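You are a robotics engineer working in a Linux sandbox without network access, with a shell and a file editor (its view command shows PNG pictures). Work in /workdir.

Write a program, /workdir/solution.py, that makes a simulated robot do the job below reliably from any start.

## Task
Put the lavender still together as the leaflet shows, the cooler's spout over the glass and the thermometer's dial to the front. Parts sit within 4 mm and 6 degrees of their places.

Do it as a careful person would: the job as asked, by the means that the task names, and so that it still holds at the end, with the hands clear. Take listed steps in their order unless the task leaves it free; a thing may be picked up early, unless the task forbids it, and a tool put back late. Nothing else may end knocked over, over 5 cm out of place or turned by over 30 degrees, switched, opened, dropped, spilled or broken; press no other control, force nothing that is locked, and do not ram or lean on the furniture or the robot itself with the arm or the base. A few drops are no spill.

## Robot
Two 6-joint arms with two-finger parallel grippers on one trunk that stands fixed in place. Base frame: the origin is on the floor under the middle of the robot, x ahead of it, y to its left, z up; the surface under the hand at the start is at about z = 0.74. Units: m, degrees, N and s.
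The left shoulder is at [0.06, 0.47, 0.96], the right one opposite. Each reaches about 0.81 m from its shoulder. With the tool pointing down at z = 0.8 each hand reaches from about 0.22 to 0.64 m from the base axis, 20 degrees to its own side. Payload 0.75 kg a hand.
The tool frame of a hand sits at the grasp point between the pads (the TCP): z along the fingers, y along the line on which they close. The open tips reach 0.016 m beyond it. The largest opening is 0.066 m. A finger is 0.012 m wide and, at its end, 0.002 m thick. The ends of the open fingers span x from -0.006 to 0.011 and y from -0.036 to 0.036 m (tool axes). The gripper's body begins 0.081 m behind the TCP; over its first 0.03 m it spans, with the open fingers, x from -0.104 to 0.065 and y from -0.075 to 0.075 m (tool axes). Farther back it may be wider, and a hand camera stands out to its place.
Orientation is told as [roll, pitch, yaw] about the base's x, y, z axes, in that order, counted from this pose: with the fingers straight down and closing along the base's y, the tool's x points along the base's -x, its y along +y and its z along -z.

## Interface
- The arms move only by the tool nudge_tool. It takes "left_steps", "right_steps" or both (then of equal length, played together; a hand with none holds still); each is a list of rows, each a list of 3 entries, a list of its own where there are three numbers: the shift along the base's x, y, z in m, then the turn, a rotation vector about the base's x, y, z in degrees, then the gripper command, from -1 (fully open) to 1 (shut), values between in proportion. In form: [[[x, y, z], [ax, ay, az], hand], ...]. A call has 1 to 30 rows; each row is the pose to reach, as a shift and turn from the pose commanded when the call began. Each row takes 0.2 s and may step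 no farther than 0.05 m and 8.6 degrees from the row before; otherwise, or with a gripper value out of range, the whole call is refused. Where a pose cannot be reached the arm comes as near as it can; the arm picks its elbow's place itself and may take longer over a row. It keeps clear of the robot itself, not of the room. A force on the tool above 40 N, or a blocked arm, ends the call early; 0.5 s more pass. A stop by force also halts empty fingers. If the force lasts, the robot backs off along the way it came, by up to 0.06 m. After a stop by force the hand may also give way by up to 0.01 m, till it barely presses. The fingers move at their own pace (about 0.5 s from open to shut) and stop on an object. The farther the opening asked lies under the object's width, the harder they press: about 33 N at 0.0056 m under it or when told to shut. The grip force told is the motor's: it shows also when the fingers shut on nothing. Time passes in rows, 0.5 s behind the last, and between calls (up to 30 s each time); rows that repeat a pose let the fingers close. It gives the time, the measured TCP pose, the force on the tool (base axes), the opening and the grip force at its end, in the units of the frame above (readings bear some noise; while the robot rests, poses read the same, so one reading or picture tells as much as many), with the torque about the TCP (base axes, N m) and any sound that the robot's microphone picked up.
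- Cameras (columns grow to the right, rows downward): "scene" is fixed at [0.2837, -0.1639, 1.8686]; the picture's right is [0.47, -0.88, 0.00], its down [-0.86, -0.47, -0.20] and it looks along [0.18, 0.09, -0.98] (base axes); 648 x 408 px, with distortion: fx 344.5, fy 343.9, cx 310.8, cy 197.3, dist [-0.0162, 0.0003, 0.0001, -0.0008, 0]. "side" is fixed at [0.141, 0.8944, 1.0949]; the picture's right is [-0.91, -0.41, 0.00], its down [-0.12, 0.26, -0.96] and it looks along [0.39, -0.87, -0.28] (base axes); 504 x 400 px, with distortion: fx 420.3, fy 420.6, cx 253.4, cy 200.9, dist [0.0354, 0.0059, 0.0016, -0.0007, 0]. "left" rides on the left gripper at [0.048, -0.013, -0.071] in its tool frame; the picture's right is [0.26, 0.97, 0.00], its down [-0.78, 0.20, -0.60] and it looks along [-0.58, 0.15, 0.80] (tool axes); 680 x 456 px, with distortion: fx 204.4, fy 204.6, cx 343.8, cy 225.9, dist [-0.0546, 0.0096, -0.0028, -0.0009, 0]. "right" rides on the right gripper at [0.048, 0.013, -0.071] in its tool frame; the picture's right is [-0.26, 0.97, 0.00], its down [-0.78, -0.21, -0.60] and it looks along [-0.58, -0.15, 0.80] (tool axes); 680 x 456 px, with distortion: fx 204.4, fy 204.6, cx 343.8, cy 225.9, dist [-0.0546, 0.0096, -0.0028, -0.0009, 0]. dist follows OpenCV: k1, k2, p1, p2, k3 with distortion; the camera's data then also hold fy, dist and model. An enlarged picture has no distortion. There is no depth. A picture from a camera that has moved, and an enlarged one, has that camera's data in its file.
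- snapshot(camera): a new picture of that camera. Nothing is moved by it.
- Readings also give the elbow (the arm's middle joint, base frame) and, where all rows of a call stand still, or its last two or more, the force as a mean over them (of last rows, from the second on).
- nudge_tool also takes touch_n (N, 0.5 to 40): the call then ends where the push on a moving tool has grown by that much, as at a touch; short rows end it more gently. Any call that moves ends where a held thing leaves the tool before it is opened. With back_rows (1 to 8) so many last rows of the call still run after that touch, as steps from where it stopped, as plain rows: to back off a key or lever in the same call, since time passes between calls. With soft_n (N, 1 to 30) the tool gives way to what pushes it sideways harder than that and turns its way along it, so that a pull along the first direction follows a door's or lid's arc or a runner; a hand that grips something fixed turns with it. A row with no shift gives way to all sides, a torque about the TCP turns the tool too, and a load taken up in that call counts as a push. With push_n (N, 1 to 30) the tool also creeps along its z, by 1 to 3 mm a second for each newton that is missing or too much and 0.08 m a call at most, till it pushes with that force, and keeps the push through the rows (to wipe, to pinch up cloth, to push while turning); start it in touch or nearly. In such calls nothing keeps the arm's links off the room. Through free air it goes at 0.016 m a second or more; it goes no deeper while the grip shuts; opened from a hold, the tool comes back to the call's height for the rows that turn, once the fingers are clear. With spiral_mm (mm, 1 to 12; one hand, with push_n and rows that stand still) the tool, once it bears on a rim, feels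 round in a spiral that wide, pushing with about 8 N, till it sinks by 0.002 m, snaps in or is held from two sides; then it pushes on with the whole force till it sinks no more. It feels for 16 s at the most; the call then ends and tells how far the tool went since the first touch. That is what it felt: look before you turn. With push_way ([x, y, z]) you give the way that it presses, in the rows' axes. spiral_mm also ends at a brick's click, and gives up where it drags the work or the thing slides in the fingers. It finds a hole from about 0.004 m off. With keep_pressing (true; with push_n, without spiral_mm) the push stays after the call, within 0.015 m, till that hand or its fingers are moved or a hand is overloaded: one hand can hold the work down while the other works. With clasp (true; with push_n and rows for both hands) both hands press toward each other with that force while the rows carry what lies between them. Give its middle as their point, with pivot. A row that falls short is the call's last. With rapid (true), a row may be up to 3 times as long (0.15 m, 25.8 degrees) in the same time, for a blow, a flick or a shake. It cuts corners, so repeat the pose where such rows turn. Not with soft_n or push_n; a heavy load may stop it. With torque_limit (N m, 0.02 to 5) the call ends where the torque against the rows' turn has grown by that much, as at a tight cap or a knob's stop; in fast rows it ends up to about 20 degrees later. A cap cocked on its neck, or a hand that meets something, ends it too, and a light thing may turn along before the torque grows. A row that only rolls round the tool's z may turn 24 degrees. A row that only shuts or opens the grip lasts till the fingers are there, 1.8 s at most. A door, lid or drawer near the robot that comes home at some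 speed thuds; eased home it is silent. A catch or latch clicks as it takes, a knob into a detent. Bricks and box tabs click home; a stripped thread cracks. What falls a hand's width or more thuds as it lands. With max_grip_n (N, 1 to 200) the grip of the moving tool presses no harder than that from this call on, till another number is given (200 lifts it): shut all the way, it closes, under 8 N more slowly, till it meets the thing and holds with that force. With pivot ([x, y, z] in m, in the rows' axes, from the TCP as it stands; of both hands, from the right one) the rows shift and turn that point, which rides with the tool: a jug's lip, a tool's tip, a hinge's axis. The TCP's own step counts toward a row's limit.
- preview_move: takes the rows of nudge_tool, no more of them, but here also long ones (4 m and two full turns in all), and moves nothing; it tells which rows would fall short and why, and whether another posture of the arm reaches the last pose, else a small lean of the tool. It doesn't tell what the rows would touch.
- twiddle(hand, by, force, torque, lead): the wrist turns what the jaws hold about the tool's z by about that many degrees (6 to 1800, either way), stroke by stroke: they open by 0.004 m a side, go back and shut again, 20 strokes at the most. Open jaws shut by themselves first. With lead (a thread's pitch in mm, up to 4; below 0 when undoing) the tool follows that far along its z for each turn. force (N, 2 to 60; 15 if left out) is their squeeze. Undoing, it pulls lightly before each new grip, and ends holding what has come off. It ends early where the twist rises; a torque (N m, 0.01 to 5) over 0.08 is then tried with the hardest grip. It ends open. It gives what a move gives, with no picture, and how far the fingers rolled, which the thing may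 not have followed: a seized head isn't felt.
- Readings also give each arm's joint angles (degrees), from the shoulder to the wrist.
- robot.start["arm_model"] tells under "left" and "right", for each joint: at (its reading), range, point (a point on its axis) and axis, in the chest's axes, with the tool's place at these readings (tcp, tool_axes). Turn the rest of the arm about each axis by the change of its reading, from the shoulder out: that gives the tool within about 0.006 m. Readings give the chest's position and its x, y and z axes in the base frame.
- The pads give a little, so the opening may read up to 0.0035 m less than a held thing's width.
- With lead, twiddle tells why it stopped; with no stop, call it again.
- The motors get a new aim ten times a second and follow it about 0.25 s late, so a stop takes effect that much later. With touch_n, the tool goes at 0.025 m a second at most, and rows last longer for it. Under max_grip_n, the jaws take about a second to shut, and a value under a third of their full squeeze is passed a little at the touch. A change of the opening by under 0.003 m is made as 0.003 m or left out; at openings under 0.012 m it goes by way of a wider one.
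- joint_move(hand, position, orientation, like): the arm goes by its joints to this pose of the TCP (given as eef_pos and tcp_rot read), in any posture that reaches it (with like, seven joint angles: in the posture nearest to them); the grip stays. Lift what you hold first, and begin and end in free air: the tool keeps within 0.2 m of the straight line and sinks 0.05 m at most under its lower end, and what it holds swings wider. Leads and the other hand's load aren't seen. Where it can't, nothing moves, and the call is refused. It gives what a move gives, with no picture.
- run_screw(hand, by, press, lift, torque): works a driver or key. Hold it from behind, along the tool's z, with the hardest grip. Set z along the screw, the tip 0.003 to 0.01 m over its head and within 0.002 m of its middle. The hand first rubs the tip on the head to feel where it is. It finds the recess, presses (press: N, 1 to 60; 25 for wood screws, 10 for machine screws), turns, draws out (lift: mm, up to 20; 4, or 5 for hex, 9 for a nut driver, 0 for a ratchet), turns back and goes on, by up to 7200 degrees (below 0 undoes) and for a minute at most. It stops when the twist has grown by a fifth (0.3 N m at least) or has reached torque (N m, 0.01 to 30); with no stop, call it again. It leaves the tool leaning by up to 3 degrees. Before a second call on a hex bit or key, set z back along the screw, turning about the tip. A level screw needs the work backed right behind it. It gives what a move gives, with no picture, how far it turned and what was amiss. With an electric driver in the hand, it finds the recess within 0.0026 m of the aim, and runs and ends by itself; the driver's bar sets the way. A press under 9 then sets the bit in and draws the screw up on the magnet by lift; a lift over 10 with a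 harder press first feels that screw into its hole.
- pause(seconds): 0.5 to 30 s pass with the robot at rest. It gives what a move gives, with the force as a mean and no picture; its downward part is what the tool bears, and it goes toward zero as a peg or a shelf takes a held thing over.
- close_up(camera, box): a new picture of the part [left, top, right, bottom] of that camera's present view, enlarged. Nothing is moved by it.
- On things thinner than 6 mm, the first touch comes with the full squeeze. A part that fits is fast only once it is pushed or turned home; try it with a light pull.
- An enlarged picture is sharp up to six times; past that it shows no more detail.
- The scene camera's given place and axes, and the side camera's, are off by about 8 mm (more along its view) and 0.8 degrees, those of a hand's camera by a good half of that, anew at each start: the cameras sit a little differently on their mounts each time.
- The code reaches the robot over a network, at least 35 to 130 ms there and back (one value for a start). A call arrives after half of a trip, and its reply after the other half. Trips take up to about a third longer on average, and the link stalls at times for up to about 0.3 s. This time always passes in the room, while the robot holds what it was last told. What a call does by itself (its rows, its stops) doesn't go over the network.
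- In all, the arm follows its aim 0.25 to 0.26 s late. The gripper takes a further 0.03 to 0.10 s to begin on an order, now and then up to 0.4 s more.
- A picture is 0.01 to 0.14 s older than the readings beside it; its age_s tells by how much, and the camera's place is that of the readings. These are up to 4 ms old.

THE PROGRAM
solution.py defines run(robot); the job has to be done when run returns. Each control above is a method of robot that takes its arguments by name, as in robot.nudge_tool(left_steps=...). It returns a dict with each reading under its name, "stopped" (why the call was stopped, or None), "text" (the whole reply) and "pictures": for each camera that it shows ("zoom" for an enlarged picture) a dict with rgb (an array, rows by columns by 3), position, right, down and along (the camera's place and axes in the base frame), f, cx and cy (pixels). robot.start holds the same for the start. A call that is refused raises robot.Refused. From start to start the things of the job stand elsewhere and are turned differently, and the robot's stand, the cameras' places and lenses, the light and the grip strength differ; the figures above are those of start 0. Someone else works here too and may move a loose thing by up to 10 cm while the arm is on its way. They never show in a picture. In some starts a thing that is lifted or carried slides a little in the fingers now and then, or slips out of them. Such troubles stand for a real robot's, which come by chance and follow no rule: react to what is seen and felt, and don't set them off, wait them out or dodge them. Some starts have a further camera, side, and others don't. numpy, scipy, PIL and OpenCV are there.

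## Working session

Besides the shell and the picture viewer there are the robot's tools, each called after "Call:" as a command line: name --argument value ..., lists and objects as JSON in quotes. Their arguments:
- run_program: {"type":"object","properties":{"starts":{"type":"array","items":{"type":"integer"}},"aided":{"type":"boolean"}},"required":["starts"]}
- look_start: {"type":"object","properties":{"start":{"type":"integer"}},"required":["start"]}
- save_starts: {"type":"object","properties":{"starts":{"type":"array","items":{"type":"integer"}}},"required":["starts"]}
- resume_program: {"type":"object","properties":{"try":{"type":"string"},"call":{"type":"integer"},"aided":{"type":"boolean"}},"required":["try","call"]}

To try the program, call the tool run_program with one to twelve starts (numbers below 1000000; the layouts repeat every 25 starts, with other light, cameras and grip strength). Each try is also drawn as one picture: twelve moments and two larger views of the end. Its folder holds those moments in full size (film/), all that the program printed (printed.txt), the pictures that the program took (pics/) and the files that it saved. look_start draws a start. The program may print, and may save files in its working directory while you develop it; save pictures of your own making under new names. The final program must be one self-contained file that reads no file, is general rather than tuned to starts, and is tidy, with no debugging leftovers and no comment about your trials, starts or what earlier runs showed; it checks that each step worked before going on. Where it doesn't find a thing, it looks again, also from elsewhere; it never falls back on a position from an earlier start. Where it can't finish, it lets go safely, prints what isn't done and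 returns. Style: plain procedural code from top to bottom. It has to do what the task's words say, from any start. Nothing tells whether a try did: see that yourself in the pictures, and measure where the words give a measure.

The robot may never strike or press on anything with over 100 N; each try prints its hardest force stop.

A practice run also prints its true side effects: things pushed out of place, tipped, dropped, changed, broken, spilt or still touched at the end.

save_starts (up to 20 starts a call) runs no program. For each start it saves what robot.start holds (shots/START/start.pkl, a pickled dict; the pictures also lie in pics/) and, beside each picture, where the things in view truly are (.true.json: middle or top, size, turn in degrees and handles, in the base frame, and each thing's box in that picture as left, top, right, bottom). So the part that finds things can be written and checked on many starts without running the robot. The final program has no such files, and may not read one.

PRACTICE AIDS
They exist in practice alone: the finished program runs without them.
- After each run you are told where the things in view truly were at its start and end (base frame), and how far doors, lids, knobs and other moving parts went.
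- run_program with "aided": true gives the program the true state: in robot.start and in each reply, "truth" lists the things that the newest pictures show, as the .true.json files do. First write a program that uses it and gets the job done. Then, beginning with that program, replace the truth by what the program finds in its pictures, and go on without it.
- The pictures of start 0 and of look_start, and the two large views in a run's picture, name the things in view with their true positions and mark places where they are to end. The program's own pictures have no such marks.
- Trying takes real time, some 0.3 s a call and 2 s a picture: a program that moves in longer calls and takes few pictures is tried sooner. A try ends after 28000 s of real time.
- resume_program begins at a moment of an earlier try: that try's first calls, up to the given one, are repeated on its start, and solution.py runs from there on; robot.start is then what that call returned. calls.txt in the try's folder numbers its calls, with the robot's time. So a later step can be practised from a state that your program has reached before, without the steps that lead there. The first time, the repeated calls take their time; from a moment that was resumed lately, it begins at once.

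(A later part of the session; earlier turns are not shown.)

```bash
cd /workdir; cat src/80_handle.py
```

```text
# ---------------------------------------------------------------- taking and placing

# Each part in the leaflet's order: what it stands on, where on that (mm), and the lifts (mm) from which it goes in
# and at which it is clear of all.
STEPS = {
    "burner": ("board", (18, 85, 16), 10, 25),
    "glass": ("board", (-44, -85, 16), 10, 25),
    "stove": ("board", (18, 85, 16), 10, 58),
    "pedestal": ("board", (18, -85, 16), 10, 25),
    "pot": ("stove", (0, 0, 50), 12, 28),
    "bucket": ("pedestal", (0, 0, 69), 11, 28),
    "column": ("pot", (0, 0, 80), 12, 28),
    "coil": ("bucket", (0, 0, 10), 10, 90),
    "sieve": ("column", (0, 0, 9), 45, 58),
    "dome": ("column", (0, 0, 42), 12, 42),
    "pipe": ("dome", (0, 0, -14.6), 15, 30),
    "dial": ("pipe", (0, 0, 93.6), 24, 38),
}
WEIGHTS = {"burner": 0.9, "glass": 0.6, "stove": 0.6, "pedestal": 0.6, "pot": 1.6, "bucket": 1.1, "column": 0.6,
           "coil": 1.0, "sieve": 0.4, "dome": 0.8, "pipe": 0.6, "dial": 0.3, "rest": 1.4}
BACK = 0.05
ASIDES = [(0, 0), (0, 0), (1.5, 0), (-0.75, 1.3), (-0.75, -1.3)]
SHOVED, SLID, SETTLED = spread((6, 6, 0), (0, 0, 5)), spread((5, 1, 5), (3, 8, 3)), spread(2.5, 3)


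def seat_of(job, name):
    """Where a part belongs, going by where the part under it stands."""
    support, place, entry, clear = STEPS[name]
    belief = job["belief"]
    pose = frame(apply(pose_of(belief, support), np.array(place) * MM), pose_of(belief, "board")[:3, :3])
    if name == "pipe":
        head, tail = apply(pose_of(belief, "dome"), (0, 0, 0.0857)), apply(pose_of(belief, "coil"), (0, 0, 0.105))
        axes = about("z", np.arctan2(tail[0] - head[0], head[1] - tail[1]))
        pose = frame((*(head + tail)[:2] / 2, pose[2, 3]), axes) @ frame((0, 0.085, 0))
    return Stop(pose, support, entry, clear)


def place_on_board(name):
    return np.zeros(3) if name == "board" else place_on_board(STEPS[name][0]) + np.array(STEPS[name][1]) * MM


def drift_of(job, name):
    """How far (mm) to draw a part aside within its socket, so that the small errors of a stack do not add up."""
    way = apply(pose_of(job["belief"], "board"), place_on_board(name)) - seat_of(job, name).pose[:3, 3]
    return np.clip(0.6 * way[:2] / MM, -0.8, 0.8)


def feet_of(name):
    """The points of a part that have to find their seat."""
    return np.array({"pipe": [(0, 0, 92), (0, -170, 18)], "dial": [(0, 0, 20)]}.get(name, [(0, 0, 0)])) * MM


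def is_seated(job, name):
    error = inverse(seat_of(job, name).pose) @ pose_of(job["belief"], name)
    marks = np.r_[feet_of(name), [np.array(GRIPS[name][0].centre) * MM]]
    miss = apply(error, marks) - marks
    yaw = 0 if name in ROUND + ("coil",) else wrap(yaw_of(error), 2 * np.pi / ALIKE_TURNS.get(name, 1))
    return np.linalg.norm(miss[:, :2], axis=1).max() < 0.0035 and np.abs(miss[:, 2]).max() < 0.003 \
        and error[2, 2] > np.cos(4.5 * DEG) and abs(yaw) < 4.5 * DEG


def tool_of(job, hand):
    return pose_of(job["belief"], hand + " tool")


def over_seat(job, name):
    return name in STEPS and STEPS[name][0] in job["done"] + ["board"] \
        and np.linalg.norm((pose_of(job["belief"], name) - seat_of(job, name).pose)[:2, 3]) < 0.03


def pictures_at(job, hand, name):
    """Pictures of a part by this hand's camera and, over its seat, also by the other hand's from the side."""
    pictures = [look(job, hand, but=name)]
    if over_seat(job, name):
        around = surroundings(job["belief"], [name], 0.025)
        height = max((pose_of(job["belief"], name) - seat_of(job, name).pose)[2, 3], 0) + 0.03
        pictures.append(look(job, other_hand(hand), np.r_[around, around - UP * height], name))
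    return pictures


def look_at(job, hand, name, slack):
    """Finds a part again that may have moved by about slack, or by far more."""
    if not any(refind(job, pictures_at(job, hand, name), name, wider * slack) for wider in (1, 2.5)):
        if not job["held"][hand]:
            forget(job, name)
        raise Mishap(f"the {name} is not where it should be")


def take(job, name, move):
    hand = move.hand
    park(job, other_hand(hand))
    job["opening"][hand] = move.grip.opening * MM
    tool = move.start.pose @ move.grasp
    travel(job, hand, joints_to_reach(job["belief"], hand, shifted(tool, way_out(tool) * BACK)))
    for back in (0.028, 0, 0):
        look_at(job, hand, name, SHOVED if name not in job["touched"] else np.maximum(SHOVED, SETTLED))
        if np.abs(pose_of(job["belief"], name) - move.start.pose)[:3].max() > 0.15:
            return False
        tool = pose_of(job["belief"], name) @ move.grasp
        goal = shifted(tool, way_out(tool) * back)
        if np.linalg.norm(goal[:3, 3] - tool_of(job, hand)[:3, 3]) > 0.006:
            glide(job, hand, goal)
        settle(job, hand, goal, [PAD], 0.002 if back else 0.001, 0.004 if back else 0.0013)
    job["touched"].add(name)
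    set_opening(job, hand, 0)
    if not -min(0.005, 0.7 * move.grip.width * MM) < job["belief"]["width"][hand] - move.grip.width * MM < 0.004:
        raise Mishap(f"the fingers did not close on the {name}")
    job["on rest"] = [other for other in job["on rest"] if other != name]
    belief = fastened(job["belief"], name, hand + " tool")
    job["belief"] = loosened(belief, name, spread(1, 1.5), tool_of(job, hand) @ frame(PAD))
    job["held"][hand], job["load"][hand] = name, sum(WEIGHTS[part] for part in with_load(belief, name))
    job["move"], job["grip width"] = move, belief["width"][hand]
    glide(job, hand, shifted(tool_of(job, hand), UP * move.start.clear * MM))
    look_at(job, hand, name, SLID)
    return True


def tool_for(job, name, stop, lift):
    """The tool's pose that holds the part this many millimetres over its stop, as things are now believed to stand."""
    pose = stop.pose
    if stop.support:
        seat = seat_of(job, name).pose
        pose = seat @ frame(axes=about("z", np.round(yaw_of(inverse(seat) @ pose) / (10 * DEG)) * 10 * DEG))
    return shifted(pose, np.r_[stop.aside, lift] * MM) @ inverse(job["belief"]["value"][name])


def bring_to(job, hand, name, stop, lift, sideways, upright):
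    feet, goal = apply(job["belief"]["value"][name], feet_of(name)), tool_for(job, name, stop, lift)
    aside, above = miss_of(job, hand, goal, feet)
    if max(aside, abs(above)) > 0.005:
        glide(job, hand, goal)
    settle(job, hand, goal, feet, sideways, upright)


def lower(job, hand, name, stop):
    """Lowers the held part from just over its stop; tells whether it went all the way down."""
    feet = apply(job["belief"]["value"][name], feet_of(name))
    if stop.support:
        stop = stop._replace(aside=stop.aside + drift_of(job, name))
    for lift in np.linspace(stop.entry, -1.5, 2 + stop.entry // 20)[1:]:
        glide(job, hand, tool_for(job, name, stop, lift), 0.004)
        if miss_of(job, hand, tool_for(job, name, stop, lift), feet)[1] > 0.007:
            break
    else:
        settle(job, hand, tool_for(job, name, stop, -1), feet, 0.003, 0.002, 2)
    refind(job, pictures_at(job, hand, name), name, SLID)
    feet = apply(job["belief"]["value"][name], feet_of(name))
    return miss_of(job, hand, tool_for(job, name, stop, 0), feet)[1] < 0.0025


def let_go(job, hand, opening):
    name = job["held"][hand]
    if name:
        job["belief"] = loosened(fastened(job["belief"], name, None), name, spread(0.7, (0.7, 0.7, 3)))
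    job["held"][hand], job["load"][hand] = None, 0
    set_opening(job, hand, opening)
    job["trim"][hand] = np.zeros(6)
    glide(job, hand, shifted(tool_of(job, hand), way_out(tool_of(job, hand)) * BACK))


def put(job, name, move, stop):
    hand = move.hand
    travel(job, hand, joints_to_reach(job["belief"], hand, tool_for(job, name, stop, stop.clear + 5)))
    for aside in ASIDES:
        stop = stop._replace(aside=aside)
        look_at(job, hand, name, SLID)
        bring_to(job, hand, name, stop, stop.clear, 0.002, 0.004)
        for _ in range(2):
            look_at(job, hand, name, SLID)
            bring_to(job, hand, name, stop, stop.entry, 0.0008 if stop.support else 0.003, 0.002)
        if lower(job, hand, name, stop):
            let_go(job, hand, move.grip.opening * MM)
            look_at(job, hand, name, SETTLED)
            return
        job["trim"][hand] = np.zeros(6)
        glide(job, hand, shifted(tool_of(job, hand), UP * stop.clear * MM))
        if stop.support:
            job["belief"] = loosened(job["belief"], stop.support, spread((1, 1, 0.3), 0.2))
    raise Mishap(f"the {name} does not go down")


def set_down(job, hand):
    """Lowers the held part, wherever it is, till it stands on something, and lets go of it."""
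    name, start = job["held"][hand], tool_of(job, hand)
    for depth in np.arange(0.008, start[2, 3] - TABLE, 0.008):
        glide(job, hand, shifted(start, -UP * depth))
        if tool_of(job, hand)[2, 3] > start[2, 3] - depth + 0.006:
            break
    let_go(job, hand, job["move"].grip.opening * MM)
    forget(job, name)
```

```bash
cd /workdir; cat src/70_move.py; cat src/60_plan.py
```

```text
# ---------------------------------------------------------------- moving the arms

FULL_OPENING = 0.066


class Mishap(Exception):
    """A step did not go as planned."""


def take_in(job, reply):
    for hand in HANDS:
        axes = Rotation.from_euler("xyz", reply[hand + "_tcp_rot"], degrees=True).as_matrix() @ POINTING_DOWN
        joints = joints_for(hand, frame(reply[hand + "_eef_pos"], axes))
        job["belief"] = after_move(job["belief"], hand, joints, reply[hand + "_width"])


def resting_command(job, hand, joints):
    """The command under which the soft joints rest at these readings, and the friction's reach around it."""
    sag, band = give_of(hand, joints, job["load"][hand])
    return joints - sag + job["trim"][hand], band


def jump(job, hand, joints):
    """Goes by the robot's own joint move, which also sets the pose that later rows count from."""
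    job["command"][hand] = resting_command(job, hand, joints)[0]
    tool = linkage(hand, job["command"][hand])[0]
    angles = Rotation.from_matrix(tool[:3, :3] @ POINTING_DOWN).as_euler("xyz", degrees=True)
    take_in(job, job["robot"].joint_move(hand=hand, position=tool[:3, 3].tolist(), orientation=angles.tolist(),
                                         like=np.insert(COUNTING[hand] * joints / DEG, 2, 0).tolist()))


def stride(hand, joints):
    """The length of each step between joint values, a turn counting as the way of a point 0.3 m out."""
    tools = linkage(hand, joints)[0]
    turns = turn_of(tools[1:, :3, :3] @ tools[:-1, :3, :3].transpose(0, 2, 1))
    return np.maximum(np.linalg.norm(np.diff(tools[:, :3, 3], axis=0), axis=1), 0.3 * np.linalg.norm(turns, axis=1))


def forget(job, name):
    """Gives up the place of a thing, so that it will be searched for."""
    job["belief"] = without(job["belief"], *with_load(job["belief"], name))
    job["on rest"] = [other for other in job["on rest"] if other != name]
    job["done"] = [other for other in job["done"] if other in job["belief"]["value"]]


def check_hold(job, hand, stopped):
    """Makes sure that what the hand took is still between its fingers."""
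    name, width = job["held"][hand], job["belief"]["width"][hand]
    if name and ("left the tool" in stopped or width < max(0.4 * job["grip width"], job["grip width"] - 0.005)):
        job["held"][hand], job["load"][hand] = None, 0
        forget(job, name)
        raise Mishap(f"the {name} slipped out of the fingers")


def play(job, hand, commands, **options):
    """Sends joint commands as rows, with more rows between where a step would be too long."""
    commands = np.r_[[job["command"][hand]], commands]
    rows = np.concatenate([np.linspace(commands[k], commands[k + 1], 2 + int(length / 0.04))[1:]
                           for k, length in enumerate(stride(hand, commands))])
    grip = 1 - 2 * job["opening"][hand] / FULL_OPENING
    for batch in np.array_split(rows, -(-len(rows) // 30)):
        start = linkage(hand, job["command"][hand])[0]
        steps = [[(tool[:3, 3] - start[:3, 3]).tolist(), (turn_of(tool[:3, :3] @ start[:3, :3].T) / DEG).tolist(), grip]
                 for tool in linkage(hand, batch)[0]]
        reply = job["robot"].nudge_tool(**{hand + "_steps": steps}, **options)
        job["command"][hand] = batch[-1]
        take_in(job, reply)
        short = "out of reach" in reply["text"] or np.abs(job["belief"]["joints"][hand] - batch[-1]).max() > 7 * DEG
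        stopped = reply["stopped"] or "short of its aim" * bool(short)
        if stopped:
            jump(job, hand, job["belief"]["joints"][hand])
        check_hold(job, hand, stopped)
        if stopped:
            raise Mishap(f"the {hand} arm was {stopped}")


def follow(job, hand, way, pace):
    """Goes along joint readings, easing in and out, and leads each joint by its friction."""
    lengths = np.r_[0, np.cumsum(stride(hand, way) + 1e-9)]
    marks = lengths[-1] * (0.5 - 0.5 * np.cos(np.linspace(0, np.pi, 3 + int(1.57 * lengths[-1] / pace))))
    joints = np.stack([np.interp(marks, lengths, column) for column in way.T], 1)
    heading = np.tanh((joints - joints[np.maximum(np.arange(len(joints)) - 3, 0)]) / (0.15 * DEG))
    resting, band = resting_command(job, hand, joints)
    leading = resting + 0.95 * band * heading
    play(job, hand, np.r_[leading[1:], leading[-1:], leading[-1:], resting[-1:]])


def glide(job, hand, goal, pace=0.008):
    """Moves the tool along a straight line."""
    start, parts = pose_of(job["belief"], hand + " tool"), np.linspace(0, 1, 9)[:, None]
    axes = turn(parts * turn_of(goal[:3, :3] @ start[:3, :3].T)) @ start[:3, :3]
    way = joints_to_reach(job["belief"], hand, frame(start[:3, 3] + parts * (goal[:3, 3] - start[:3, 3]), axes))
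    if (np.maximum(LOWEST - way, way - HIGHEST) > 8 * DEG).any() or np.abs(np.diff(way, axis=0)).max() > 30 * DEG:
        raise Mishap(f"the {hand} arm cannot go straight there")
    follow(job, hand, way, pace)


def travel(job, hand, joints):
    """Goes by a clear way to these joint readings."""
    belief, name = job["belief"], job["held"][hand]
    way = best_way(job, hand, belief["joints"][hand], joints, name, inverse(belief["value"][name]) if name else None)
    if way is None:
        raise Mishap(f"the {hand} arm has no clear way")
    follow(job, hand, way, 0.028 if name else 0.038)


def miss_of(job, hand, goal, points):
    """How far these points of the tool are from where they should be: sideways, and too high."""
    miss = apply(pose_of(job["belief"], hand + " tool"), points) - apply(goal, points)
    return np.linalg.norm(miss[:, :2], axis=1).max(), miss[np.abs(miss[:, 2]).argmax(), 2]


def settle(job, hand, goal, points, sideways, upright, tries=6):
    """Coaxes the sticking joints till these points of the tool are in place; tells whether they are."""
    for attempt in range(tries + 1):
        aside, above = miss_of(job, hand, goal, points)
        there = aside < sideways * (1 + 0.1 * attempt) and abs(above) < upright * (1 + 0.1 * attempt)
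        if there or attempt == tries:
            return there
        target = joints_to_reach(job["belief"], hand, goal)
        error = target - job["belief"]["joints"][hand]
        job["trim"][hand] = np.clip(job["trim"][hand] + 0.3 * error, -1.5 * DEG, 1.5 * DEG)
        resting, band = resting_command(job, hand, target)
        push = resting + np.clip(4.5 * error, -0.85 * band, 0.85 * band)
        play(job, hand, [push, push, resting])


def set_opening(job, hand, opening, **options):
    job["opening"][hand] = opening
    play(job, hand, [job["command"][hand]] * 5, **options)


def parked_joints(hand):
    """Over the robot's own stand, out of the scene camera's view of the table, with an eye on the board."""
    inward = -1 if hand == "left" else 1
    return joints_for(hand, frame(SHOULDER[hand] + (0.11, 0.26 * inward, 0.1), aimed(35 * DEG * inward, 48 * DEG)))


def is_parked(job, hand):
    return np.abs(job["belief"]["joints"][hand] - parked_joints(hand)).max() < 5 * DEG


def park(job, hand):
    if not is_parked(job, hand):
        travel(job, hand, parked_joints(hand))
        if job["opening"][hand] < FULL_OPENING:
            set_opening(job, hand, FULL_OPENING)


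def stand_clear(job):
    for hand in HANDS:
        park(job, hand)


# ---------------------------------------------------------------- choosing grasps and ways

UP = np.array([0.0, 0.0, 1.0])
PAD = np.array([4, 0, 5]) * MM
GRIP_AXES = {"z": np.eye(3), "y": about("x", -np.pi / 2), "x": about("y", -np.pi / 2), "faces": about("z", np.pi / 2)}

# Where a part is held: a point (mm) and the axis through it, how far from that the pads meet, the width between
# them and the opening to come with (mm), the least, best and most tilt of the tool from the axis (degrees), and
# how far short of the point the pads stay (mm).
Grip = namedtuple("Grip", "centre axis offset width opening tilts short", defaults=[0])
GRIPS = {
    "burner": [Grip((0, 0, 19), "z", 0, 49.6, 66, (0, 30, 70))],
    "glass": [Grip((0, 0, 35), "z", 0, 44, 64, (0, 30, 70))],
    "stove": [Grip((0, 0, 50), "z", 45.2, 3.6, 22, (-30, 10, 30))],
    "pedestal": [Grip((0, 0, 61), "z", 0, 56, 66, (0, 30, 70))],
    "pot": [Grip((0, 0, 81), "z", 0, 56, 66, (0, 30, 90))],
    "bucket": [Grip((0, 0, 73), "z", 42.7, 2.3, 22, (-30, 10, 30))],
    "column": [Grip((0, 0, 35), "z", 0, 55.6, 66, (0, 30, 70))],
    "coil": [Grip((0, 0, 96), "z", 0, 22, 42, (0, 30, 70))],
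    "sieve": [Grip((0, 0, 53), "z", 0, 11.8, 32, (0, 40, 80))],
    "dome": [Grip((0, 0, 79), "z", 0, 22, 42, (0, 40, 70))],
    "pipe": [Grip((0, -72, 137.3), "y", 0, 11.8, 32, (40, 90, 140))],
    "dial": [Grip((0, 0, 60), "faces", 0, 12.4, 30, (0, 45, 90)), Grip((-1, 0, 60.8), "x", 0, 31.8, 46, (0, 30, 90))],
    "rest": [Grip((0, 0, 84), "z", 0, 32, 52, (0, 35, 70))],
}
FALLEN_GRIPS = {
    "stove": [Grip((0, 0, 7), "z", 45.2, 3.6, 22, (150, 170, 210))],
    "pedestal": [Grip((0, 0, 9), "z", 0, 56, 66, (50, 130, 180))],
    "pot": [Grip((0, 0, 81), "z", 27.2, 1.5, 20, (-60, 0, 60))],
    "coil": [Grip((0, 0, 45), "z", 0, 53, 66, (20, 50, 130))],
    "sieve": [Grip((0, 0, 16), "z", 0, 47, 64, (20, 50, 180))],
    "pipe": [Grip((0, 0, 116), "z", 0, 17.8, 36, (20, 50, 90)), Grip((0, -170, 60), "z", 0, 11.8, 30, (20, 50, 90))],
    "dial": [Grip((-6.8, 0, 60.8), "x", 0, 31.8, 46, (0, 30, 70)),
             Grip((6.8, 0, 60.8), "x", 0, 31.8, 46, (110, 150, 180))],
}

# A pose at which a part is taken or left, what it stands on there, the lifts (mm) from which it goes in and at
# which it is clear of all, and how far beside it to aim (mm).
Stop = namedtuple("Stop", "pose support entry clear aside", defaults=[(0, 0)])
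Move = namedtuple("Move", "cost hand grip grasp start goal")

# How far a way may bulge: up, toward the shoulder, outward round it, and with the tool swung aside.
DETOURS = list(product((0, 0.03, 0.06, 0.1, 0.15, 0.2, 0.27), (0, 0.05, 0.11, 0.16, 0.21), (0, 0.07, 0.14), [0]))
LEVEL_DETOURS = list(product([0], np.arange(0, 0.26, 0.05), (0, 0.05, 0.1, 0.15), (0, -0.03, 0.03, -0.06, 0.06)))


def is_upright(belief, name):
    return pose_of(belief, name)[2, 2] > 0.9


def grips_for(belief, name):
    """A part that has fallen over may be taken from any side, and with the very tips of the fingers."""
    if is_upright(belief, name):
        return GRIPS[name]
    grips = [grip if grip.offset or name == "pipe" else grip._replace(tilts=(20, 50, 180)) for grip in GRIPS[name][:1]]
    grips += FALLEN_GRIPS.get(name, [])
    return grips + [grip._replace(short=6.5) for grip in grips if grip.width < 25 and not grip.offset]


def grasps_of(grip):
    """Tool poses in a part's frame (azimuths x other choices) and what speaks against each."""
    least, best, most = grip.tilts
    tilts, flips = (grid.ravel() for grid in np.meshgrid(np.arange(least, most + 1, 5 + 5 * (most > 90)), (0, 180)))
    azimuths = np.arange(0, 360, 180 if grip.axis == "faces" else 10)
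    axes = GRIP_AXES[grip.axis] @ aimed(azimuths[:, None] * DEG, tilts * DEG)
    pads = np.array(grip.centre) * MM + grip.offset * MM * axes[..., 1]
    axes = axes @ about("z", flips * DEG)
    return frame(pads - axes @ (PAD + UP * grip.short * MM), axes), ((tilts - best) / 45) ** 2 + 0.2 * grip.short


def way_out(tool):
    """The way in which open fingers leave a part: as nearly upward as their plane allows."""
    closing = tool[..., :3, 1]
    return unit(UP - closing * closing[..., 2:] - 0.3 * tool[..., :3, 2])


def shifted(pose, shift):
    return frame(shift) @ pose


def balls_at(poses, balls):
    centres = apply(poses, balls[:, :3])
    return np.concatenate([centres, np.broadcast_to(balls[:, 3:], centres.shape[:-1] + (1,))], -1)


def with_load(belief, name):
    """A thing and what stands on it and goes with it."""
    return [other for other in things_in(belief) if name and name in (other, belief["parent"][other])]


def cloud_of(belief, names, axes=np.eye(4)):
    """The points of these things, in the given frame."""
    return np.concatenate([apply(inverse(axes) @ pose_of(belief, name), CLOUDS[name]) for name in names])


def room_without(job, name):
    """What there is to keep clear of."""
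    belief = job["belief"]
    others = [other for other in things_in(belief) if other not in with_load(belief, name)]
    return cKDTree(cloud_of(belief, others) if others else np.zeros((1, 3)), 64), job["leaflet"]


def gaps(room, balls, floor=TABLE):
    """How far each ball is from the things, the table, the leaning leaflet and the robot's own stand."""
    tree, leaflet = room
    x, y, z, radius = np.moveaxis(balls, -1, 0)
    return np.min([tree.query(balls[..., :3], eps=0.1, distance_upper_bound=0.095)[0], z - floor,
                   np.max([leaflet + 0.3 * (z - TABLE) - x, 0.05 - y, z - TABLE - 0.35], 0),
                   np.maximum(x - 0.2, z - 0.83),
                   np.maximum(np.hypot(x - 0.06, np.abs(y) - 0.47) - 0.1, z - 1.03)], 0) - radius


def strain(joints):
    """A cost that grows toward the ends of the joints' useful ranges."""
    margin = np.minimum(joints - LOWEST, HIGHEST - joints) / DEG
    cost = 2 * np.exp(-np.abs(margin) / 10).sum(-1) + 0.25 * (joints[..., 3] ** 2 + 0.5 * joints[..., 5] ** 2)
    stretch = np.clip((55 * DEG - joints[..., 2]) / (12 * DEG), 0, None) ** 2
    return np.where((margin > 0).all(-1), cost + stretch, np.inf)


def crowding(gap, least, enough):
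    return np.where(gap > least, 4 * np.clip((enough - gap) / (enough - least), 0, 1) ** 2, np.inf)


def station_cost(job, hand, room, tools, opening, width, lift):
    """What speaks against working at these tool poses, coming by way_out and lifting straight up."""
    stations = np.stack([tools] + [shifted(tools, way_out(tools) * back) for back in (0.02, 0.045)]
                        + [shifted(tools, UP * lift)], -3)
    joints = joints_to_reach(job["belief"], hand, stations)
    cost = strain(joints).max(-1)
    cost[np.abs(joints - joints[..., :1, :]).max((-1, -2)) > 60 * DEG] = np.inf
    balls = np.r_[hand_balls(hand, width)[:2 * len(FINGER_BALLS)], hand_balls(hand, opening)]
    cost[(tools[..., 2, :3] @ balls[:, :3].T + tools[..., 2, 3:] - balls[:, 3]).min(-1) < TABLE - 0.001] = np.inf
    open_to = np.isfinite(cost)
    balls = balls_at(stations[open_to], balls), arm_balls(hand, joints[open_to])[..., 9:, :]
    gap = gaps(room, np.concatenate(balls, -2)).min(-2)
    fingers = 4 * len(FINGER_BALLS)
    cost[open_to] += crowding(gap[:, :fingers].min(-1), -0.001, 0.012) + crowding(gap[:, fingers:].min(-1), 0.007, 0.03)
    return cost


def self_cost(cloud, grip, grasps):
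    """What speaks against these grasps on account of the part's own shape."""
    balls, fingers = hand_balls("right", grip.opening * MM), 2 * len(FINGER_BALLS)
    balls = np.r_[balls, balls[fingers:] * (1, -1, 1, 1)]
    centres = apply(grasps.reshape(-1, 4, 4), balls[:, :3])
    gap = cKDTree(cloud).query(centres, distance_upper_bound=0.06)[0] - balls[:, 3]
    cost = crowding(gap[:, :fingers].min(1), 0.0005, 0.003) + crowding(gap[:, fingers:].min(1), 0.005, 0.015)
    return cost.reshape(grasps.shape[:2])


def grasp_costs(job, name, stops):
    """For each grip and hand: the grasps, and what speaks against each of them at each stop."""
    belief, room = job["belief"], room_without(job, name)
    cloud = cloud_of(belief, with_load(belief, name), pose_of(belief, name))
    for grip in grips_for(belief, name):
        grasps, cost = grasps_of(grip)
        cost = (cost + self_cost(cloud, grip, grasps)) / 2
        alike = 1 if grip.axis != "z" else len(grasps) if name in ROUND else ALIKE_TURNS.get(name, 1)
        widths = grip.opening * MM, grip.width * MM
        for hand in HANDS:
            yield hand, grip, grasps, alike, np.array([
                cost + station_cost(job, hand, room, stop.pose @ grasps, *widths, stop.clear * MM + 0.01)
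                for stop in stops])


def moves_between(job, name, start, goal):
    """The hands and grasps that take a part from start to goal, or to a pose that looks the same; the best first."""
    moves = []
    for hand, grip, grasps, alike, (taking, giving) in grasp_costs(job, name, (start, goal)):
        for steps in range(0, len(grasps), len(grasps) // alike):
            end = goal.pose @ frame(axes=about("z", 2 * np.pi * steps / len(grasps)))
            twist = np.linalg.norm(turn_of(end[:3, :3] @ start.pose[:3, :3].T))
            total = (taking + np.roll(giving, -steps, 0)).ravel() + 0.3 * twist ** 2
            moves += [Move(total[k], hand, grip, grasps.reshape(-1, 4, 4)[k], start, goal._replace(pose=end))
                      for k in np.argsort(total)[:12] if np.isfinite(total[k])]
    return sorted(moves, key=lambda move: move.cost)


def joint_lines(belief, hand, start, end, detour, count=33):
    """Two ways between joint readings, by a detour: one turns the tool evenly, the other the wrist's joints."""
    parts = np.linspace(0, 1, count)[:, None]
    eased, bulge = 0.5 - 0.5 * np.cos(np.pi * parts), np.sin(np.pi * parts)
    tools = tool_at(belief, hand, np.array([start, end]))
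    wrists = tools[:, :3, 3] - WRIST * tools[:, :3, 2] - SHOULDER[hand]
    ends = np.c_[wrists[:, 2], np.hypot(wrists[:, 0], wrists[:, 1]), np.arctan2(wrists[:, 1], wrists[:, 0]), (0, 0)]
    detour = np.multiply(detour, (1, -1, 2.5 if hand == "left" else -2.5, 10))
    height, radius, swing, aside = (ends[0] + eased * (ends[1] - ends[0]) + bulge * detour).T
    wrists = SHOULDER[hand] + np.c_[radius * np.cos(swing), radius * np.sin(swing), height]
    axes = about("z", aside) @ turn(eased * turn_of(tools[1, :3, :3] @ tools[0, :3, :3].T)) @ tools[0, :3, :3]
    even = joints_to_reach(belief, hand, frame(wrists + WRIST * axes[..., 2], axes))
    even[0], even[-1] = start, end
    return even, np.c_[even[:, :3], start[3:] + eased * (end[3:] - start[3:])]


def best_way(job, hand, start, end, name=None, grasp=None):
    """Joint readings along a clear way between these two, with the named thing held by this grasp; or None."""
    belief, room, balls = job["belief"], room_without(job, name), hand_balls(hand, job["opening"][hand])
    if name:
        points = cloud_of(belief, with_load(belief, name), pose_of(belief, name) @ grasp)
        points = points[np.unique(np.floor(points / 0.014), axis=0, return_index=True)[1]]
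        balls = np.r_[balls, np.c_[points, np.full(len(points), 0.004)]]
    detours = LEVEL_DETOURS if name == "rest" else DETOURS
    best, best_cost = None, np.inf
    for length, detour in sorted((np.abs(detour).sum(), detour) for detour in detours):
        for joints in joint_lines(belief, hand, start, end, detour) if 4 * length < best_cost else ():
            beyond = np.maximum(LOWEST - joints, joints - HIGHEST).max(-1)
            steps, tools = np.abs(np.diff(joints, axis=0)), tool_at(belief, hand, joints)
            ups = (tools @ inverse(grasp))[:, 2, :3] if name else np.zeros((2, 3))
            tipping = np.linalg.norm(ups - ups[0], axis=1).max()
            cost = 4 * length + 0.2 * steps.sum() + 8 * tipping
            if beyond.max() > max(beyond[0], beyond[-1], 0) + 0.01 or steps.max() > 20 * DEG or cost >= best_cost:
                continue
            moving = np.concatenate([balls_at(tools, balls), arm_balls(hand, joints)[:, 7:]], 1)
            gap, height = gaps(room, moving, 0).min(1), (moving[..., 2] - moving[..., 3]).min(1) - TABLE
            away = [np.linalg.norm(tools[:, :3, 3] - tools[k, :3, 3], axis=1) for k in (0, -1)]
            wanted = np.minimum(0.045, np.minimum(gap[0] + 0.35 * away[0], gap[-1] + 0.35 * away[1]))
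            cost += 150 * (wanted - gap).max()
            clear = (gap > np.minimum(0.012, wanted - 0.004)) & (height > min(height[0], height[-1], 0.04) - 0.004)
            if clear.all() and cost < best_cost:
                best, best_cost = joints, cost
    return best
```

```bash
cd /workdir; cat src/75_look.py; cat dev/hooks.py; cat dev/inject.py; cat dev/wobble.py; cat dev/seg.sh
```

```text
# ---------------------------------------------------------------- looking

GOOD_FIT, FAIR_FIT, POOR_FIT, UNLIKELY = 0.45, 0.35, 0.3, 0.05
ON_REST = {"pipe": frame(), "dial": frame((0, 0.046, 0))}
SEARCH_ORDER = ["board", "rest", "pot", "bucket", "dome", "stove", "pedestal", "coil", "column", "burner", "sieve",
                "glass"]
VIEWS = [(0.4, 0.12, 1.05, -25, 5), (0.4, 0.32, 1.0, 10, 15), (0.52, 0.25, 1.0, -70, 25), (0.45, 0.1, 0.97, -10, 20)]


def picture_of(job, camera, around=None):
    """A new picture; an enlarged one of the given points, where they are in view."""
    picture = None
    if around is not None:
        lens = job["lenses"][camera]
        local = apply(inverse(pose_of(job["belief"], camera + " camera")), around)
        pixels, size = project(lens, local), np.array(lens["rgb"].shape[1::-1])
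        half = max(*(np.ptp(pixels, axis=0) / size / 2 * 1.15), 1 / 12) * size
        low = np.clip((pixels.min(0) + pixels.max(0)) / 2 - half, 0, np.maximum(size - 2 * half, 0))
        if half[0] < 0.45 * size[0] and local[:, 2].min() > 0.02:
            box = np.r_[low, low + 2 * half].astype(int).tolist()
            picture = job["robot"].close_up(camera=camera, box=box)["pictures"]["zoom"]
    picture = picture or job["robot"].snapshot(camera=camera)["pictures"][camera]
    if camera not in job["colours"]:
        job["colours"][camera] = colour_table(colour_cast(job["lenses"][camera]))
    return prepare(dict(picture, camera=camera), job["colours"][camera])


def surroundings(belief, names, margin):
    points = cloud_of(belief, names)[::10]
    return np.r_[points - (margin, 0, 0), points + (margin, 0, 0), points - (0, margin, 0), points + (0, margin, 0)]


def overview(job, area=WORK_AREA):
    return picture_of(job, "scene", np.array(list(product(*area.T, [TABLE]))))


def fit_of(fits, names):
    """How well the named things fit a picture, taken together."""
    counts, qualities = np.array([fits.get(name, (0, 0)) for name in names]).T
    return counts @ qualities / (counts.sum() + 2)


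def resting_attitudes(name):
    """The poses in which a part can lie on the table when it has fallen over, with its middle over the origin."""
    mesh = MESHES[name]
    centre = mesh["areas"] @ mesh["centres"] / mesh["areas"].sum()
    hull = ConvexHull(mesh["points"] - centre)
    normals, heights = hull.equations[:, :3], -hull.equations[:, 3]
    rocked = unit(normals[:, None] + np.array(list(product((-0.25, 0, 0.25), repeat=3))))
    balanced = (heights[:, None] * normals @ normals.T - heights).max(1) < 0.0005
    stable = np.flatnonzero(balanced & ((rocked @ hull.points[hull.vertices].T).max(-1).min(1) > heights - 0.0006))
    told_by = slice(0, 3) if name in ("pipe", "dial") else slice(2, 3)
    downs, attitudes = [-UP] * (name not in ("pipe", "dial")), []
    for k in stable[np.argsort(heights[stable])]:
        down = normals[k]
        if all(np.abs(down - other)[told_by].max() > 0.25 for other in downs):
            axes = Rotation.align_vectors([-UP], [down])[0].as_matrix()
            downs.append(down)
            attitudes.append(frame(heights[k] * UP - axes @ centre, axes))
    return attitudes


def attitudes_of(name, fallen):
    """The poses about the origin in which to look for a thing."""
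    yaws = frame(axes=about("z", np.arange(0, 360, 10 if name in ("board", "rest", "pipe") else 20) * DEG))
    if name in ("board", "rest"):
        return list(yaws @ frame(-middle_of(name, np.eye(4)) * (1, 1, 0)))
    attitudes = [] if name in ("pipe", "dial") else [frame()]
    for attitude in resting_attitudes(name) if fallen else []:
        attitudes += [attitude] if attitude[2, 2] < -0.99 else list(yaws @ attitude)
    return attitudes


def with_riders(belief, names):
    """The belief with the named parts at their places on the pipe rest."""
    for name in names:
        play_in_socket = spread((0.6, 0.6, 0.2), (0.4, 0.4, 4 if name == "dial" else 0.3))
        belief = with_frame(belief, name, ON_REST[name], play_in_socket, "rest")
    return belief


def sockets_of(job, name):
    """The poses off the table in which a part that was let go may have come to rest."""
    known, sockets = things_in(job["belief"]), []
    if name in STEPS and STEPS[name][0] in known and (name != "pipe" or "coil" in known):
        sockets.append(seat_of(job, name).pose)
    if name in ON_REST and "rest" in known:
        sockets.append(pose_of(job["belief"], "rest") @ ON_REST[name])
    return sockets


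def find(job, name, picture, area):
    """Searches a picture for a thing and checks the likeliest places closely; tells whether it was found."""
    names, fallen = [name] + job["on rest"] * (name == "rest"), name in job["touched"]
    belief, poses = without(job["belief"], *names), sockets_of(job, name) if fallen else []
    for _, pose in best_places(belief, picture, name, attitudes_of(name, fallen), area):
        pose = on_ground(belief, picture, name, pose)
        alike = [other for other in poses if (other[2, 2] > 0.99) == (pose[2, 2] > 0.99)]
        if len(alike) < (4 if pose[2, 2] > 0.99 else 8) and not overlaps(belief, name, pose) \
                and all(np.abs(pose - other).max() > 0.025 for other in alike):
            poses.append(pose)
    if name in ("board", "rest"):
        poses += [pose @ frame(2 * middle_of(name, np.eye(4)) * (1, 1, 0), about("z", np.pi)) for pose in poses]
    guesses = [fitted(with_riders(with_sighting(belief, picture, name, pose), names[1:]), [picture], names)
               for pose in poses]
    trials, best = [trial for trial, _ in sorted(guesses, key=lambda guess: -fit_of(guess[1], names))], GOOD_FIT
    lying = [trial for trial in trials if not is_upright(trial, name)]
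    for trial in [trial for trial in trials if is_upright(trial, name)][:2] + lying[:3]:
        close = picture_of(job, picture["camera"], surroundings(trial, [name], 0.03))
        trial, fits = fitted(loosened(trial, name, spread((1.5, 1.5, 0), 0)), [close], names)
        upright = is_upright(trial, name)
        if name in ("pot", "bucket", "stove", "coil") or name == "dial" and upright:
            trial = loosened(best_turned(trial, close, name), name, spread(0, (0, 0, 4)))
            trial, fits = fitted(trial, [close], names)
        if fit_of(fits, names) - UNLIKELY * (not upright) > best:
            job["belief"], best = trial, fit_of(fits, names) - UNLIKELY * (not upright)
    return best > GOOD_FIT


def look(job, camera, around=None, but=None):
    """Takes a picture and learns from all that fits it, but for the named thing."""
    picture, belief = picture_of(job, camera, around), job["belief"]
    trial, fits = fitted(belief, [picture], [name for name in things_in(belief) if name not in with_load(belief, but)])
    sound = [name for name in fits if fits[name][1] > POOR_FIT]
    job["belief"] = trial if len(sound) == len(fits) else fitted(belief, [picture], sound)[0]
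    return picture


def refind(job, pictures, name, slack):
    """Lays a thing on the pictures, close to its believed pose or else off by about slack; tells whether it fits."""
    belief, names = job["belief"], with_load(job["belief"], name)
    held = name in job["held"].values()
    pivot = pose_of(belief, belief["parent"][name]) @ frame(PAD) if held else \
        frame(middle_of(name, pose_of(belief, name)))
    near, far = (fitted(loosened(belief, name, slack * part, pivot), pictures, names) for part in (1 / 6, 1))
    trial, fits = far if fit_of(far[1], names) > max(fit_of(near[1], names) + UNLIKELY, POOR_FIT) else near
    if fit_of(fits, names) > FAIR_FIT:
        job["belief"] = trial
    return fit_of(fits, names) > FAIR_FIT


def go_to_view(job, hand, view):
    x, y, z, azimuth, tilt = view
    side = 1 if hand == "left" else -1
    travel(job, hand, joints_for(hand, frame((x, side * y, z), aimed(side * azimuth * DEG, tilt * DEG))))


def get_to_know(job, hand):
    """Looks at the table from a few sides, to learn how this arm and its camera differ from their readings."""
    for view, opening in zip(VIEWS, (0.066, 0.02, 0.04, 0.066)):
        job["opening"][hand] = opening
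        go_to_view(job, hand, view)
        picture = picture_of(job, hand)
        job["belief"] = fitted(job["belief"], [picture], [f"{hand} finger {side}" for side in FINGER_MESHES])[0]
        job["belief"] = fitted(job["belief"], [picture], things_in(job["belief"]))[0]
    park(job, hand)


def missing(job):
    return [name for name in SEARCH_ORDER + ["pipe", "dial"]
            if name not in job["belief"]["value"] and name not in job["on rest"]]


def area_around(point, radius):
    return np.clip([point[:2] - radius, point[:2] + radius], *WORK_AREA)


def search(job, picture, area):
    for name in missing(job):
        find(job, name, picture, area)
    clouds = [cloud_of(job["belief"], [name]) for name in things_in(job["belief"])]
    job["leaflet"] = max([job["leaflet"]] + [cloud[:, 0].max() + 0.02 for cloud in clouds if cloud[:, 1].mean() > 0.1])


def search_from_above(job):
    """Searches the whole table, and then one enlarged part of it after another."""
    middles = np.array(list(product((0.39, 0.69), (-0.45, -0.15, 0.15, 0.45))))
    for area in [WORK_AREA] + [area_around(middle, 0.19) for middle in middles]:
        if missing(job):
            search(job, overview(job, area), area)


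def go_to_see(job, point):
    """Brings the camera that gets there best near to a point; tells which one that is."""
    axes = aimed(np.arange(-90, 91, 30) * DEG, 10 * DEG)
    backs = np.array([0.17, 0.24, 0.31])[:, None]
    tools = frame(point - backs[..., None] * (axes @ (-0.4, 0, 0.92)), axes)
    costs = np.array([station_cost(job, hand, room_without(job, None), tools, FULL_OPENING, 0, 0) + 15 * backs
                      for hand in HANDS])
    side, *choice = np.unravel_index(costs.argmin(), costs.shape)
    travel(job, HANDS[side], joints_to_reach(job["belief"], HANDS[side], tools[tuple(choice)]))
    return HANDS[side]


def fitted_at(belief, pictures, name, yaw):
    """Lays a thing on the pictures, starting from this turn; gives what that is worth, the belief and the fit."""
    belief = with_turn(belief, name, yaw - yaw_of(pose_of(belief, name)))
    belief, fits = fitted(loosened(belief, name, spread((1, 1, 0.5), (0, 0, 8))), pictures, [name])
    count, quality = fits.get(name, (0, 0))
    return count * (quality - POOR_FIT), belief, quality


def read_turn(job, name):
    """Tries a nearly round part at every turn against the views from above and from both parked hands."""
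    stand_clear(job)
    pictures = [look(job, camera, surroundings(job["belief"], [name], 0.03), name) for camera in HANDS + ("scene",)]
    trials = [fitted_at(job["belief"], pictures, name, yaw) for yaw in turns_of(name)]
    _, trial, quality = max(trials, key=lambda entry: entry[0])
    for _ in range(6):
        _, trial, quality = fitted_at(job["belief"], pictures, name, yaw_of(pose_of(trial, name)))
    if quality > FAIR_FIT:
        job["belief"] = trial


def search_with_hands(job):
    """Looks for what the scene camera does not show from one place after another."""
    for hand in HANDS:
        for x, y, _, azimuth, tilt in VIEWS:
            if missing(job):
                go_to_view(job, hand, (x - 0.07, y, 1.14, azimuth, tilt + 10))
                search(job, look(job, hand), area_around(pose_of(job["belief"], hand + " tool")[:3, 3], 0.3))
        park(job, hand)
    if missing(job):
        job["touched"].update(set(missing(job)) & set(STEPS))
        raise Mishap("could not find the " + " and the ".join(missing(job)))


def take_stock(job):
    """Checks from above that the loose things are where they were, and looks for those that are not."""
    picture = overview(job)
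    for name in things_in(job["belief"]):
        if name != "board" and name not in job["done"] + job["on rest"]:
            names = with_load(job["belief"], name)
            fits = fitted(loosened(job["belief"], name, spread((1.5, 1.5, 0), 0)), [picture], names)[1]
            if fit_of(fits, names) < FAIR_FIT and sum(count for count, _ in fits.values()) > 15:
                forget(job, name)
    lost = missing(job)
    if not lost:
        return
    stand_clear(job)
    search_from_above(job)
    for name in lost:
        if name in job["touched"] and name not in missing(job):
            place = middle_of(name, pose_of(job["belief"], name))
            hand = go_to_see(job, place)
            find(job, name, look(job, hand), area_around(place, 0.04))
            park(job, hand)
    search_with_hands(job)


# ======== dev hooks
import time as _time, pickle as _pickle, builtins as _bi
_LOG=open('log.txt','w')
def _p(*a,**k): _bi.print(*a,file=_LOG,flush=True)
np.set_printoptions(suppress=True, precision=1, linewidth=200)
_TN={'spirit burner':'burner','stove ring':'stove','still pot':'pot','still column':'column','lavender sieve':'sieve','onion dome':'dome','catch glass':'glass','cooler pedestal':'pedestal','cooler bucket':'bucket','cooling coil':'coil','swan neck pipe':'pipe','dial thermometer':'dial','pipe rest':'rest'}
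_D={'calls':0,'pics':0,'truth':{},'looks':[],'job':None,'t0':_time.time(),'servo':[],'reply':None}
class _Robot:
    def __init__(s,r): s._r=r;s.start=r.start;s.Refused=r.Refused
    def __getattr__(s,k):
        f=getattr(s._r,k)
        def g(**a):
            r=f(**a);_D['calls']+=1
            if r.get('pictures'): _D['pics']+=1
            elif 't' in r: _D['reply']=r
            for t in r.get('truth') or []: _D['truth'][_TN.get(t['name'],t['name'])]=dict(t,call=_D['calls'])
            if r.get('stopped'): _p('   STOPPED',k,r['stopped'],'|',r['text'][:80].replace('\n',' '))
            return r
        return g
def _wrap(name,after=None,before=None):
    f=globals()[name]
    def g(*a,**k):
        s=before(*a,**k) if before else None
        r=f(*a,**k)
        if after: after(r,s,*a,**k)
        return r
    globals()[name]=g
def _head(tag):
    def b(job,*a,**k):
        _D['job']=job
        _p('[%d %.0fs] %s'%(_D['calls'],_time.time()-_D['t0'],tag),*[x for x in a if isinstance(x,str)])
        if tag=='take':
            n,x=a;f=lambda t:'az%d t%d r%d'%(np.arctan2(t[1,2],t[0,2])/DEG,np.arccos(-t[2,2])/DEG,np.arcsin(t[2,1])/DEG)
            _p('   plan',x.hand,'%.1f'%x.cost,f(x.start.pose@x.grasp),'->',f(x.goal.pose@x.grasp),x.goal.support,x.goal.pose[:3,3]/MM)
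        if tag in('take','put'): _D['name']=a[0]
    return b
def _vs_truth(job,n):
    t=_D['truth'].get(n);p=pose_of(job['belief'],n)
    s='%s at %s tilt %.1f yaw %.0f'%(n,(p[:3,3]-(0,0,TABLE))/MM,np.arccos(min(1,p[2,2]))/DEG,yaw_of(p)/DEG)
    if t and t['call']==_D['calls']:
        c=apply(p,np.array({'bucket':(-10.5,0,42.5),'pipe':(0,-85,80),'dial':(0,0,48.4),'rest':(0,-67.5,50)}.get(n,(0,0,CLOUDS[n][:,2].max()/2/MM)))*MM)
        s+=' | est-true %s foot %.0f tilt %s yaw %s'%((c-t['centre'])/MM,(t['foot_top_z'][0]-TABLE)/MM,t['tilt'],t['yaw']+90)
    return s
def _look_b(job,camera,*a,**k): return job['belief']
_fitted=fitted
def fitted(*a):
    r=_fitted(*a);_D['fits']=(_D.get('fits',[])+[r[1]])[-2:];return r
def _look_a(P,b0,job,camera,*a,**k):
    n=_D.get('name');b=job['belief'];P['number']=_D['pics']
    s='   look%d %s '%(_D['pics'],camera)+' '.join('%s%d:%d'%(m[:3],v[0],v[1]*100) for m,v in _D['fits'][-1].items())
    if camera in HANDS: s+=' | tool %s'%((pose_of(b,camera+' tool')-pose_of(b0,camera+' tool'))[:3,3]/MM)
    _p(s)
    _D['looks'].append([_D['pics'],{k:v for k,v in P.items() if k not in('rgb','smooth','table','maps')},dict(b0,cov=b0['cov'].astype('f')),dict(b,cov=None),dict(job['held']),n,dict(_D['truth'])])
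def _refind_a(r,b0,job,pictures,n,slack):
    b=job['belief'];near,far=[fit_of(f,with_load(b,n)) for f in _D['fits']]
    s='     refind%s %d near %.2f far %.2f%s'%('' if r else ' FAILED',_D['fits'][0].get(n,(0,))[0],near,far,' FAR' if far>near+UNLIKELY else '')
    if n in job['held'].values():
        d=b['value'][n]@inverse(b0['value'][n]);s+=' inhand %s %s'%((apply(d,PAD)-PAD)/MM,turn_of(d[:3,:3])/DEG)
    _p(s+'\n       '+_vs_truth(job,n))
    for l in _D['looks'][-len(pictures):]: l[3]=dict(b,cov=None)
def _settle_b(job,hand,goal,points,*a,**k): return _D['calls'],miss_of(job,hand,goal,points)
def _settle_a(r,s,job,hand,goal,points,*a,**k):
    m=miss_of(job,hand,goal,points)
    _p('   settle %d: %.1f,%.1f -> %.1f,%.1f'%(_D['calls']-s[0],s[1][0]/MM,s[1][1]/MM,m[0]/MM,m[1]/MM),'' if r else 'FAIL','trim',np.round(job['trim'][hand]/DEG,2).tolist())
def _glide_a(r,s,job,hand,goal,*a,**k):
    _p('   glide miss',(pose_of(job['belief'],hand+' tool')-goal)[:3,3]/MM,'F',_D['reply'][hand+'_contact_force'])
def _play_a(r,s,job,hand,commands,**k):
    _D['servo'].append((hand,job['held'][hand],np.array(commands)[-4:],job['belief']['joints'][hand],_D['reply'][hand+'_contact_force'],_D['calls']))
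def _open_a(r,s,job,hand,o,**k): _p('   opening %.1f -> %.1f force %s'%(o/MM,job['belief']['width'][hand]/MM,_D['reply'][hand+'_gripper_force']))
def _find_a(r,s,job,n,*a,**k): _p('   find',n,r,_vs_truth(job,n) if r else '')
for _n in ('take_stock','get_to_know','take','put','free_hands','set_down','search_with_hands','go_to_see','resting_places','forget'): _wrap(_n,before=_head(_n))
_wrap('look',_look_a,_look_b);_wrap('refind',_refind_a,_look_b);_wrap('settle',_settle_a,_settle_b);_wrap('glide',_glide_a);_wrap('set_opening',_open_a);_wrap('play',_play_a);_wrap('find',_find_a)
_wrap('read_turn',lambda r,s,job,n:_p('   read_turn',_vs_truth(job,n)));_wrap('lower',lambda r,s,*a:_p('   lower',r));_wrap('is_seated',lambda r,s,job,n:_p('   seated',n,r,(inverse(seat_of(job,n).pose)@pose_of(job['belief'],n))[:3,3]/MM))
class Mishap(Exception):
    def __init__(s,m): super().__init__(m);_p('   MISHAP',_D['calls'],m)
_run=run
def run(robot):
    try: _run(_Robot(robot))
    except Exception:
        import traceback;_p(traceback.format_exc());print(traceback.format_exc()[-400:])
    print('END',_D['calls'],'calls',_D['pics'],'pics %.0fs cpu %.0fs'%(_time.time()-_D['t0'],_time.process_time()))
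    _pickle.dump({'looks':_D['looks'],'servo':_D['servo'],'tints':{c:colour_cast(p) for c,p in robot.start['pictures'].items()}},open('log.pkl','wb'))

# ======== fault injection (dev only)
_I={}
_seat_of=seat_of
def seat_of(job,name):
    s=_seat_of(job,name)
    if _I['turn'] and name in('pot','bucket') and 'dome' not in job['done']: s=s._replace(pose=s.pose@frame(axes=about('z',_I['turn']*DEG)))
    return s
_travel=travel
def travel(job,hand,joints):
    name=job['held'][hand]
    if name in _I['drop']:
        f=_I['drop'].pop(name);b=job['belief']
        way=best_way(job,hand,b['joints'][hand],joints,name,inverse(b['value'][name]))
        if way is not None and f>2: follow(job,hand,way[:f],0.028)
        _p('   INJECT drop',name,f,_vs_truth(job,name))
        set_opening(job,hand,min(FULL_OPENING,b['width'][hand]+0.008));set_opening(job,hand,0)
        check_hold(job,hand,'left the tool')
    return _travel(job,hand,joints)
_run2=run
def run(robot):
    r=np.random.default_rng(int(abs(robot.start['left_eef_pos'][0])*1e4)+int(abs(robot.start['right_eef_pos'][1])*1e4))
    _I['turn']=int(r.choice([0,8,-8]))
    names=list(r.choice(['burner','stove','pedestal','bucket','column','coil','sieve','dome','rest'],2,replace=False))+[r.choice(['pipe','dial'])]
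    _I['drop']={str(n):int(r.choice([0,0,5,7,9])) for n in names}
    print(_I);_p(_I)
    _run2(robot)
import pickle,glob,sys,numpy as np
O=['burner','glass','stove','pedestal','pot','bucket','column','coil','sieve','dome','pipe','dial','rest']
for r in sys.argv[1:]:
  for d in sorted(glob.glob('runs/%s_start*'%r)):
    L=pickle.load(open(d+'/log.pkl','rb'))['looks'];out=[]
    for a,b in zip(L,L[1:]):
        n=b[5]
        if n is None: continue
        ch=[]
        for m in O[:O.index(n)]:
            if m in a[-1] and m in b[-1] and m!=a[5]:
                A,B=a[-1][m],b[-1][m];dy=(B['yaw']-A['yaw']+180)%360-180
                if abs(dy)>=2 or B['tilt']>1: ch.append('%s%+d%s'%(m[:3],dy,'t%d'%B['tilt'] if B['tilt']>1 else ''))
        ph=('H' if any(a[4].values()) else '-')+('H' if any(b[4].values()) else '-')
        if ch: out.append('%d %s %s %s'%(b[0],n,ph,','.join(ch)))
    print(d[5:],' | '.join(out))
#!/bin/bash
# seg.sh run from to [maxlines]
awk "/$2/{p=1} /$3/{if(p)exit} p" runs/$1/log.txt | grep -v "${G:-glide miss\|settle}" | sed 's/| tool \[[^]]*\]//; s/boa[0-9:]* //; s/res[0-9:]* //; s/bur[0-9:]* //; s/sto[0-9:]* //; s/  */ /g' | cut -c1-${W:-175} | head -${4:-60}
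```

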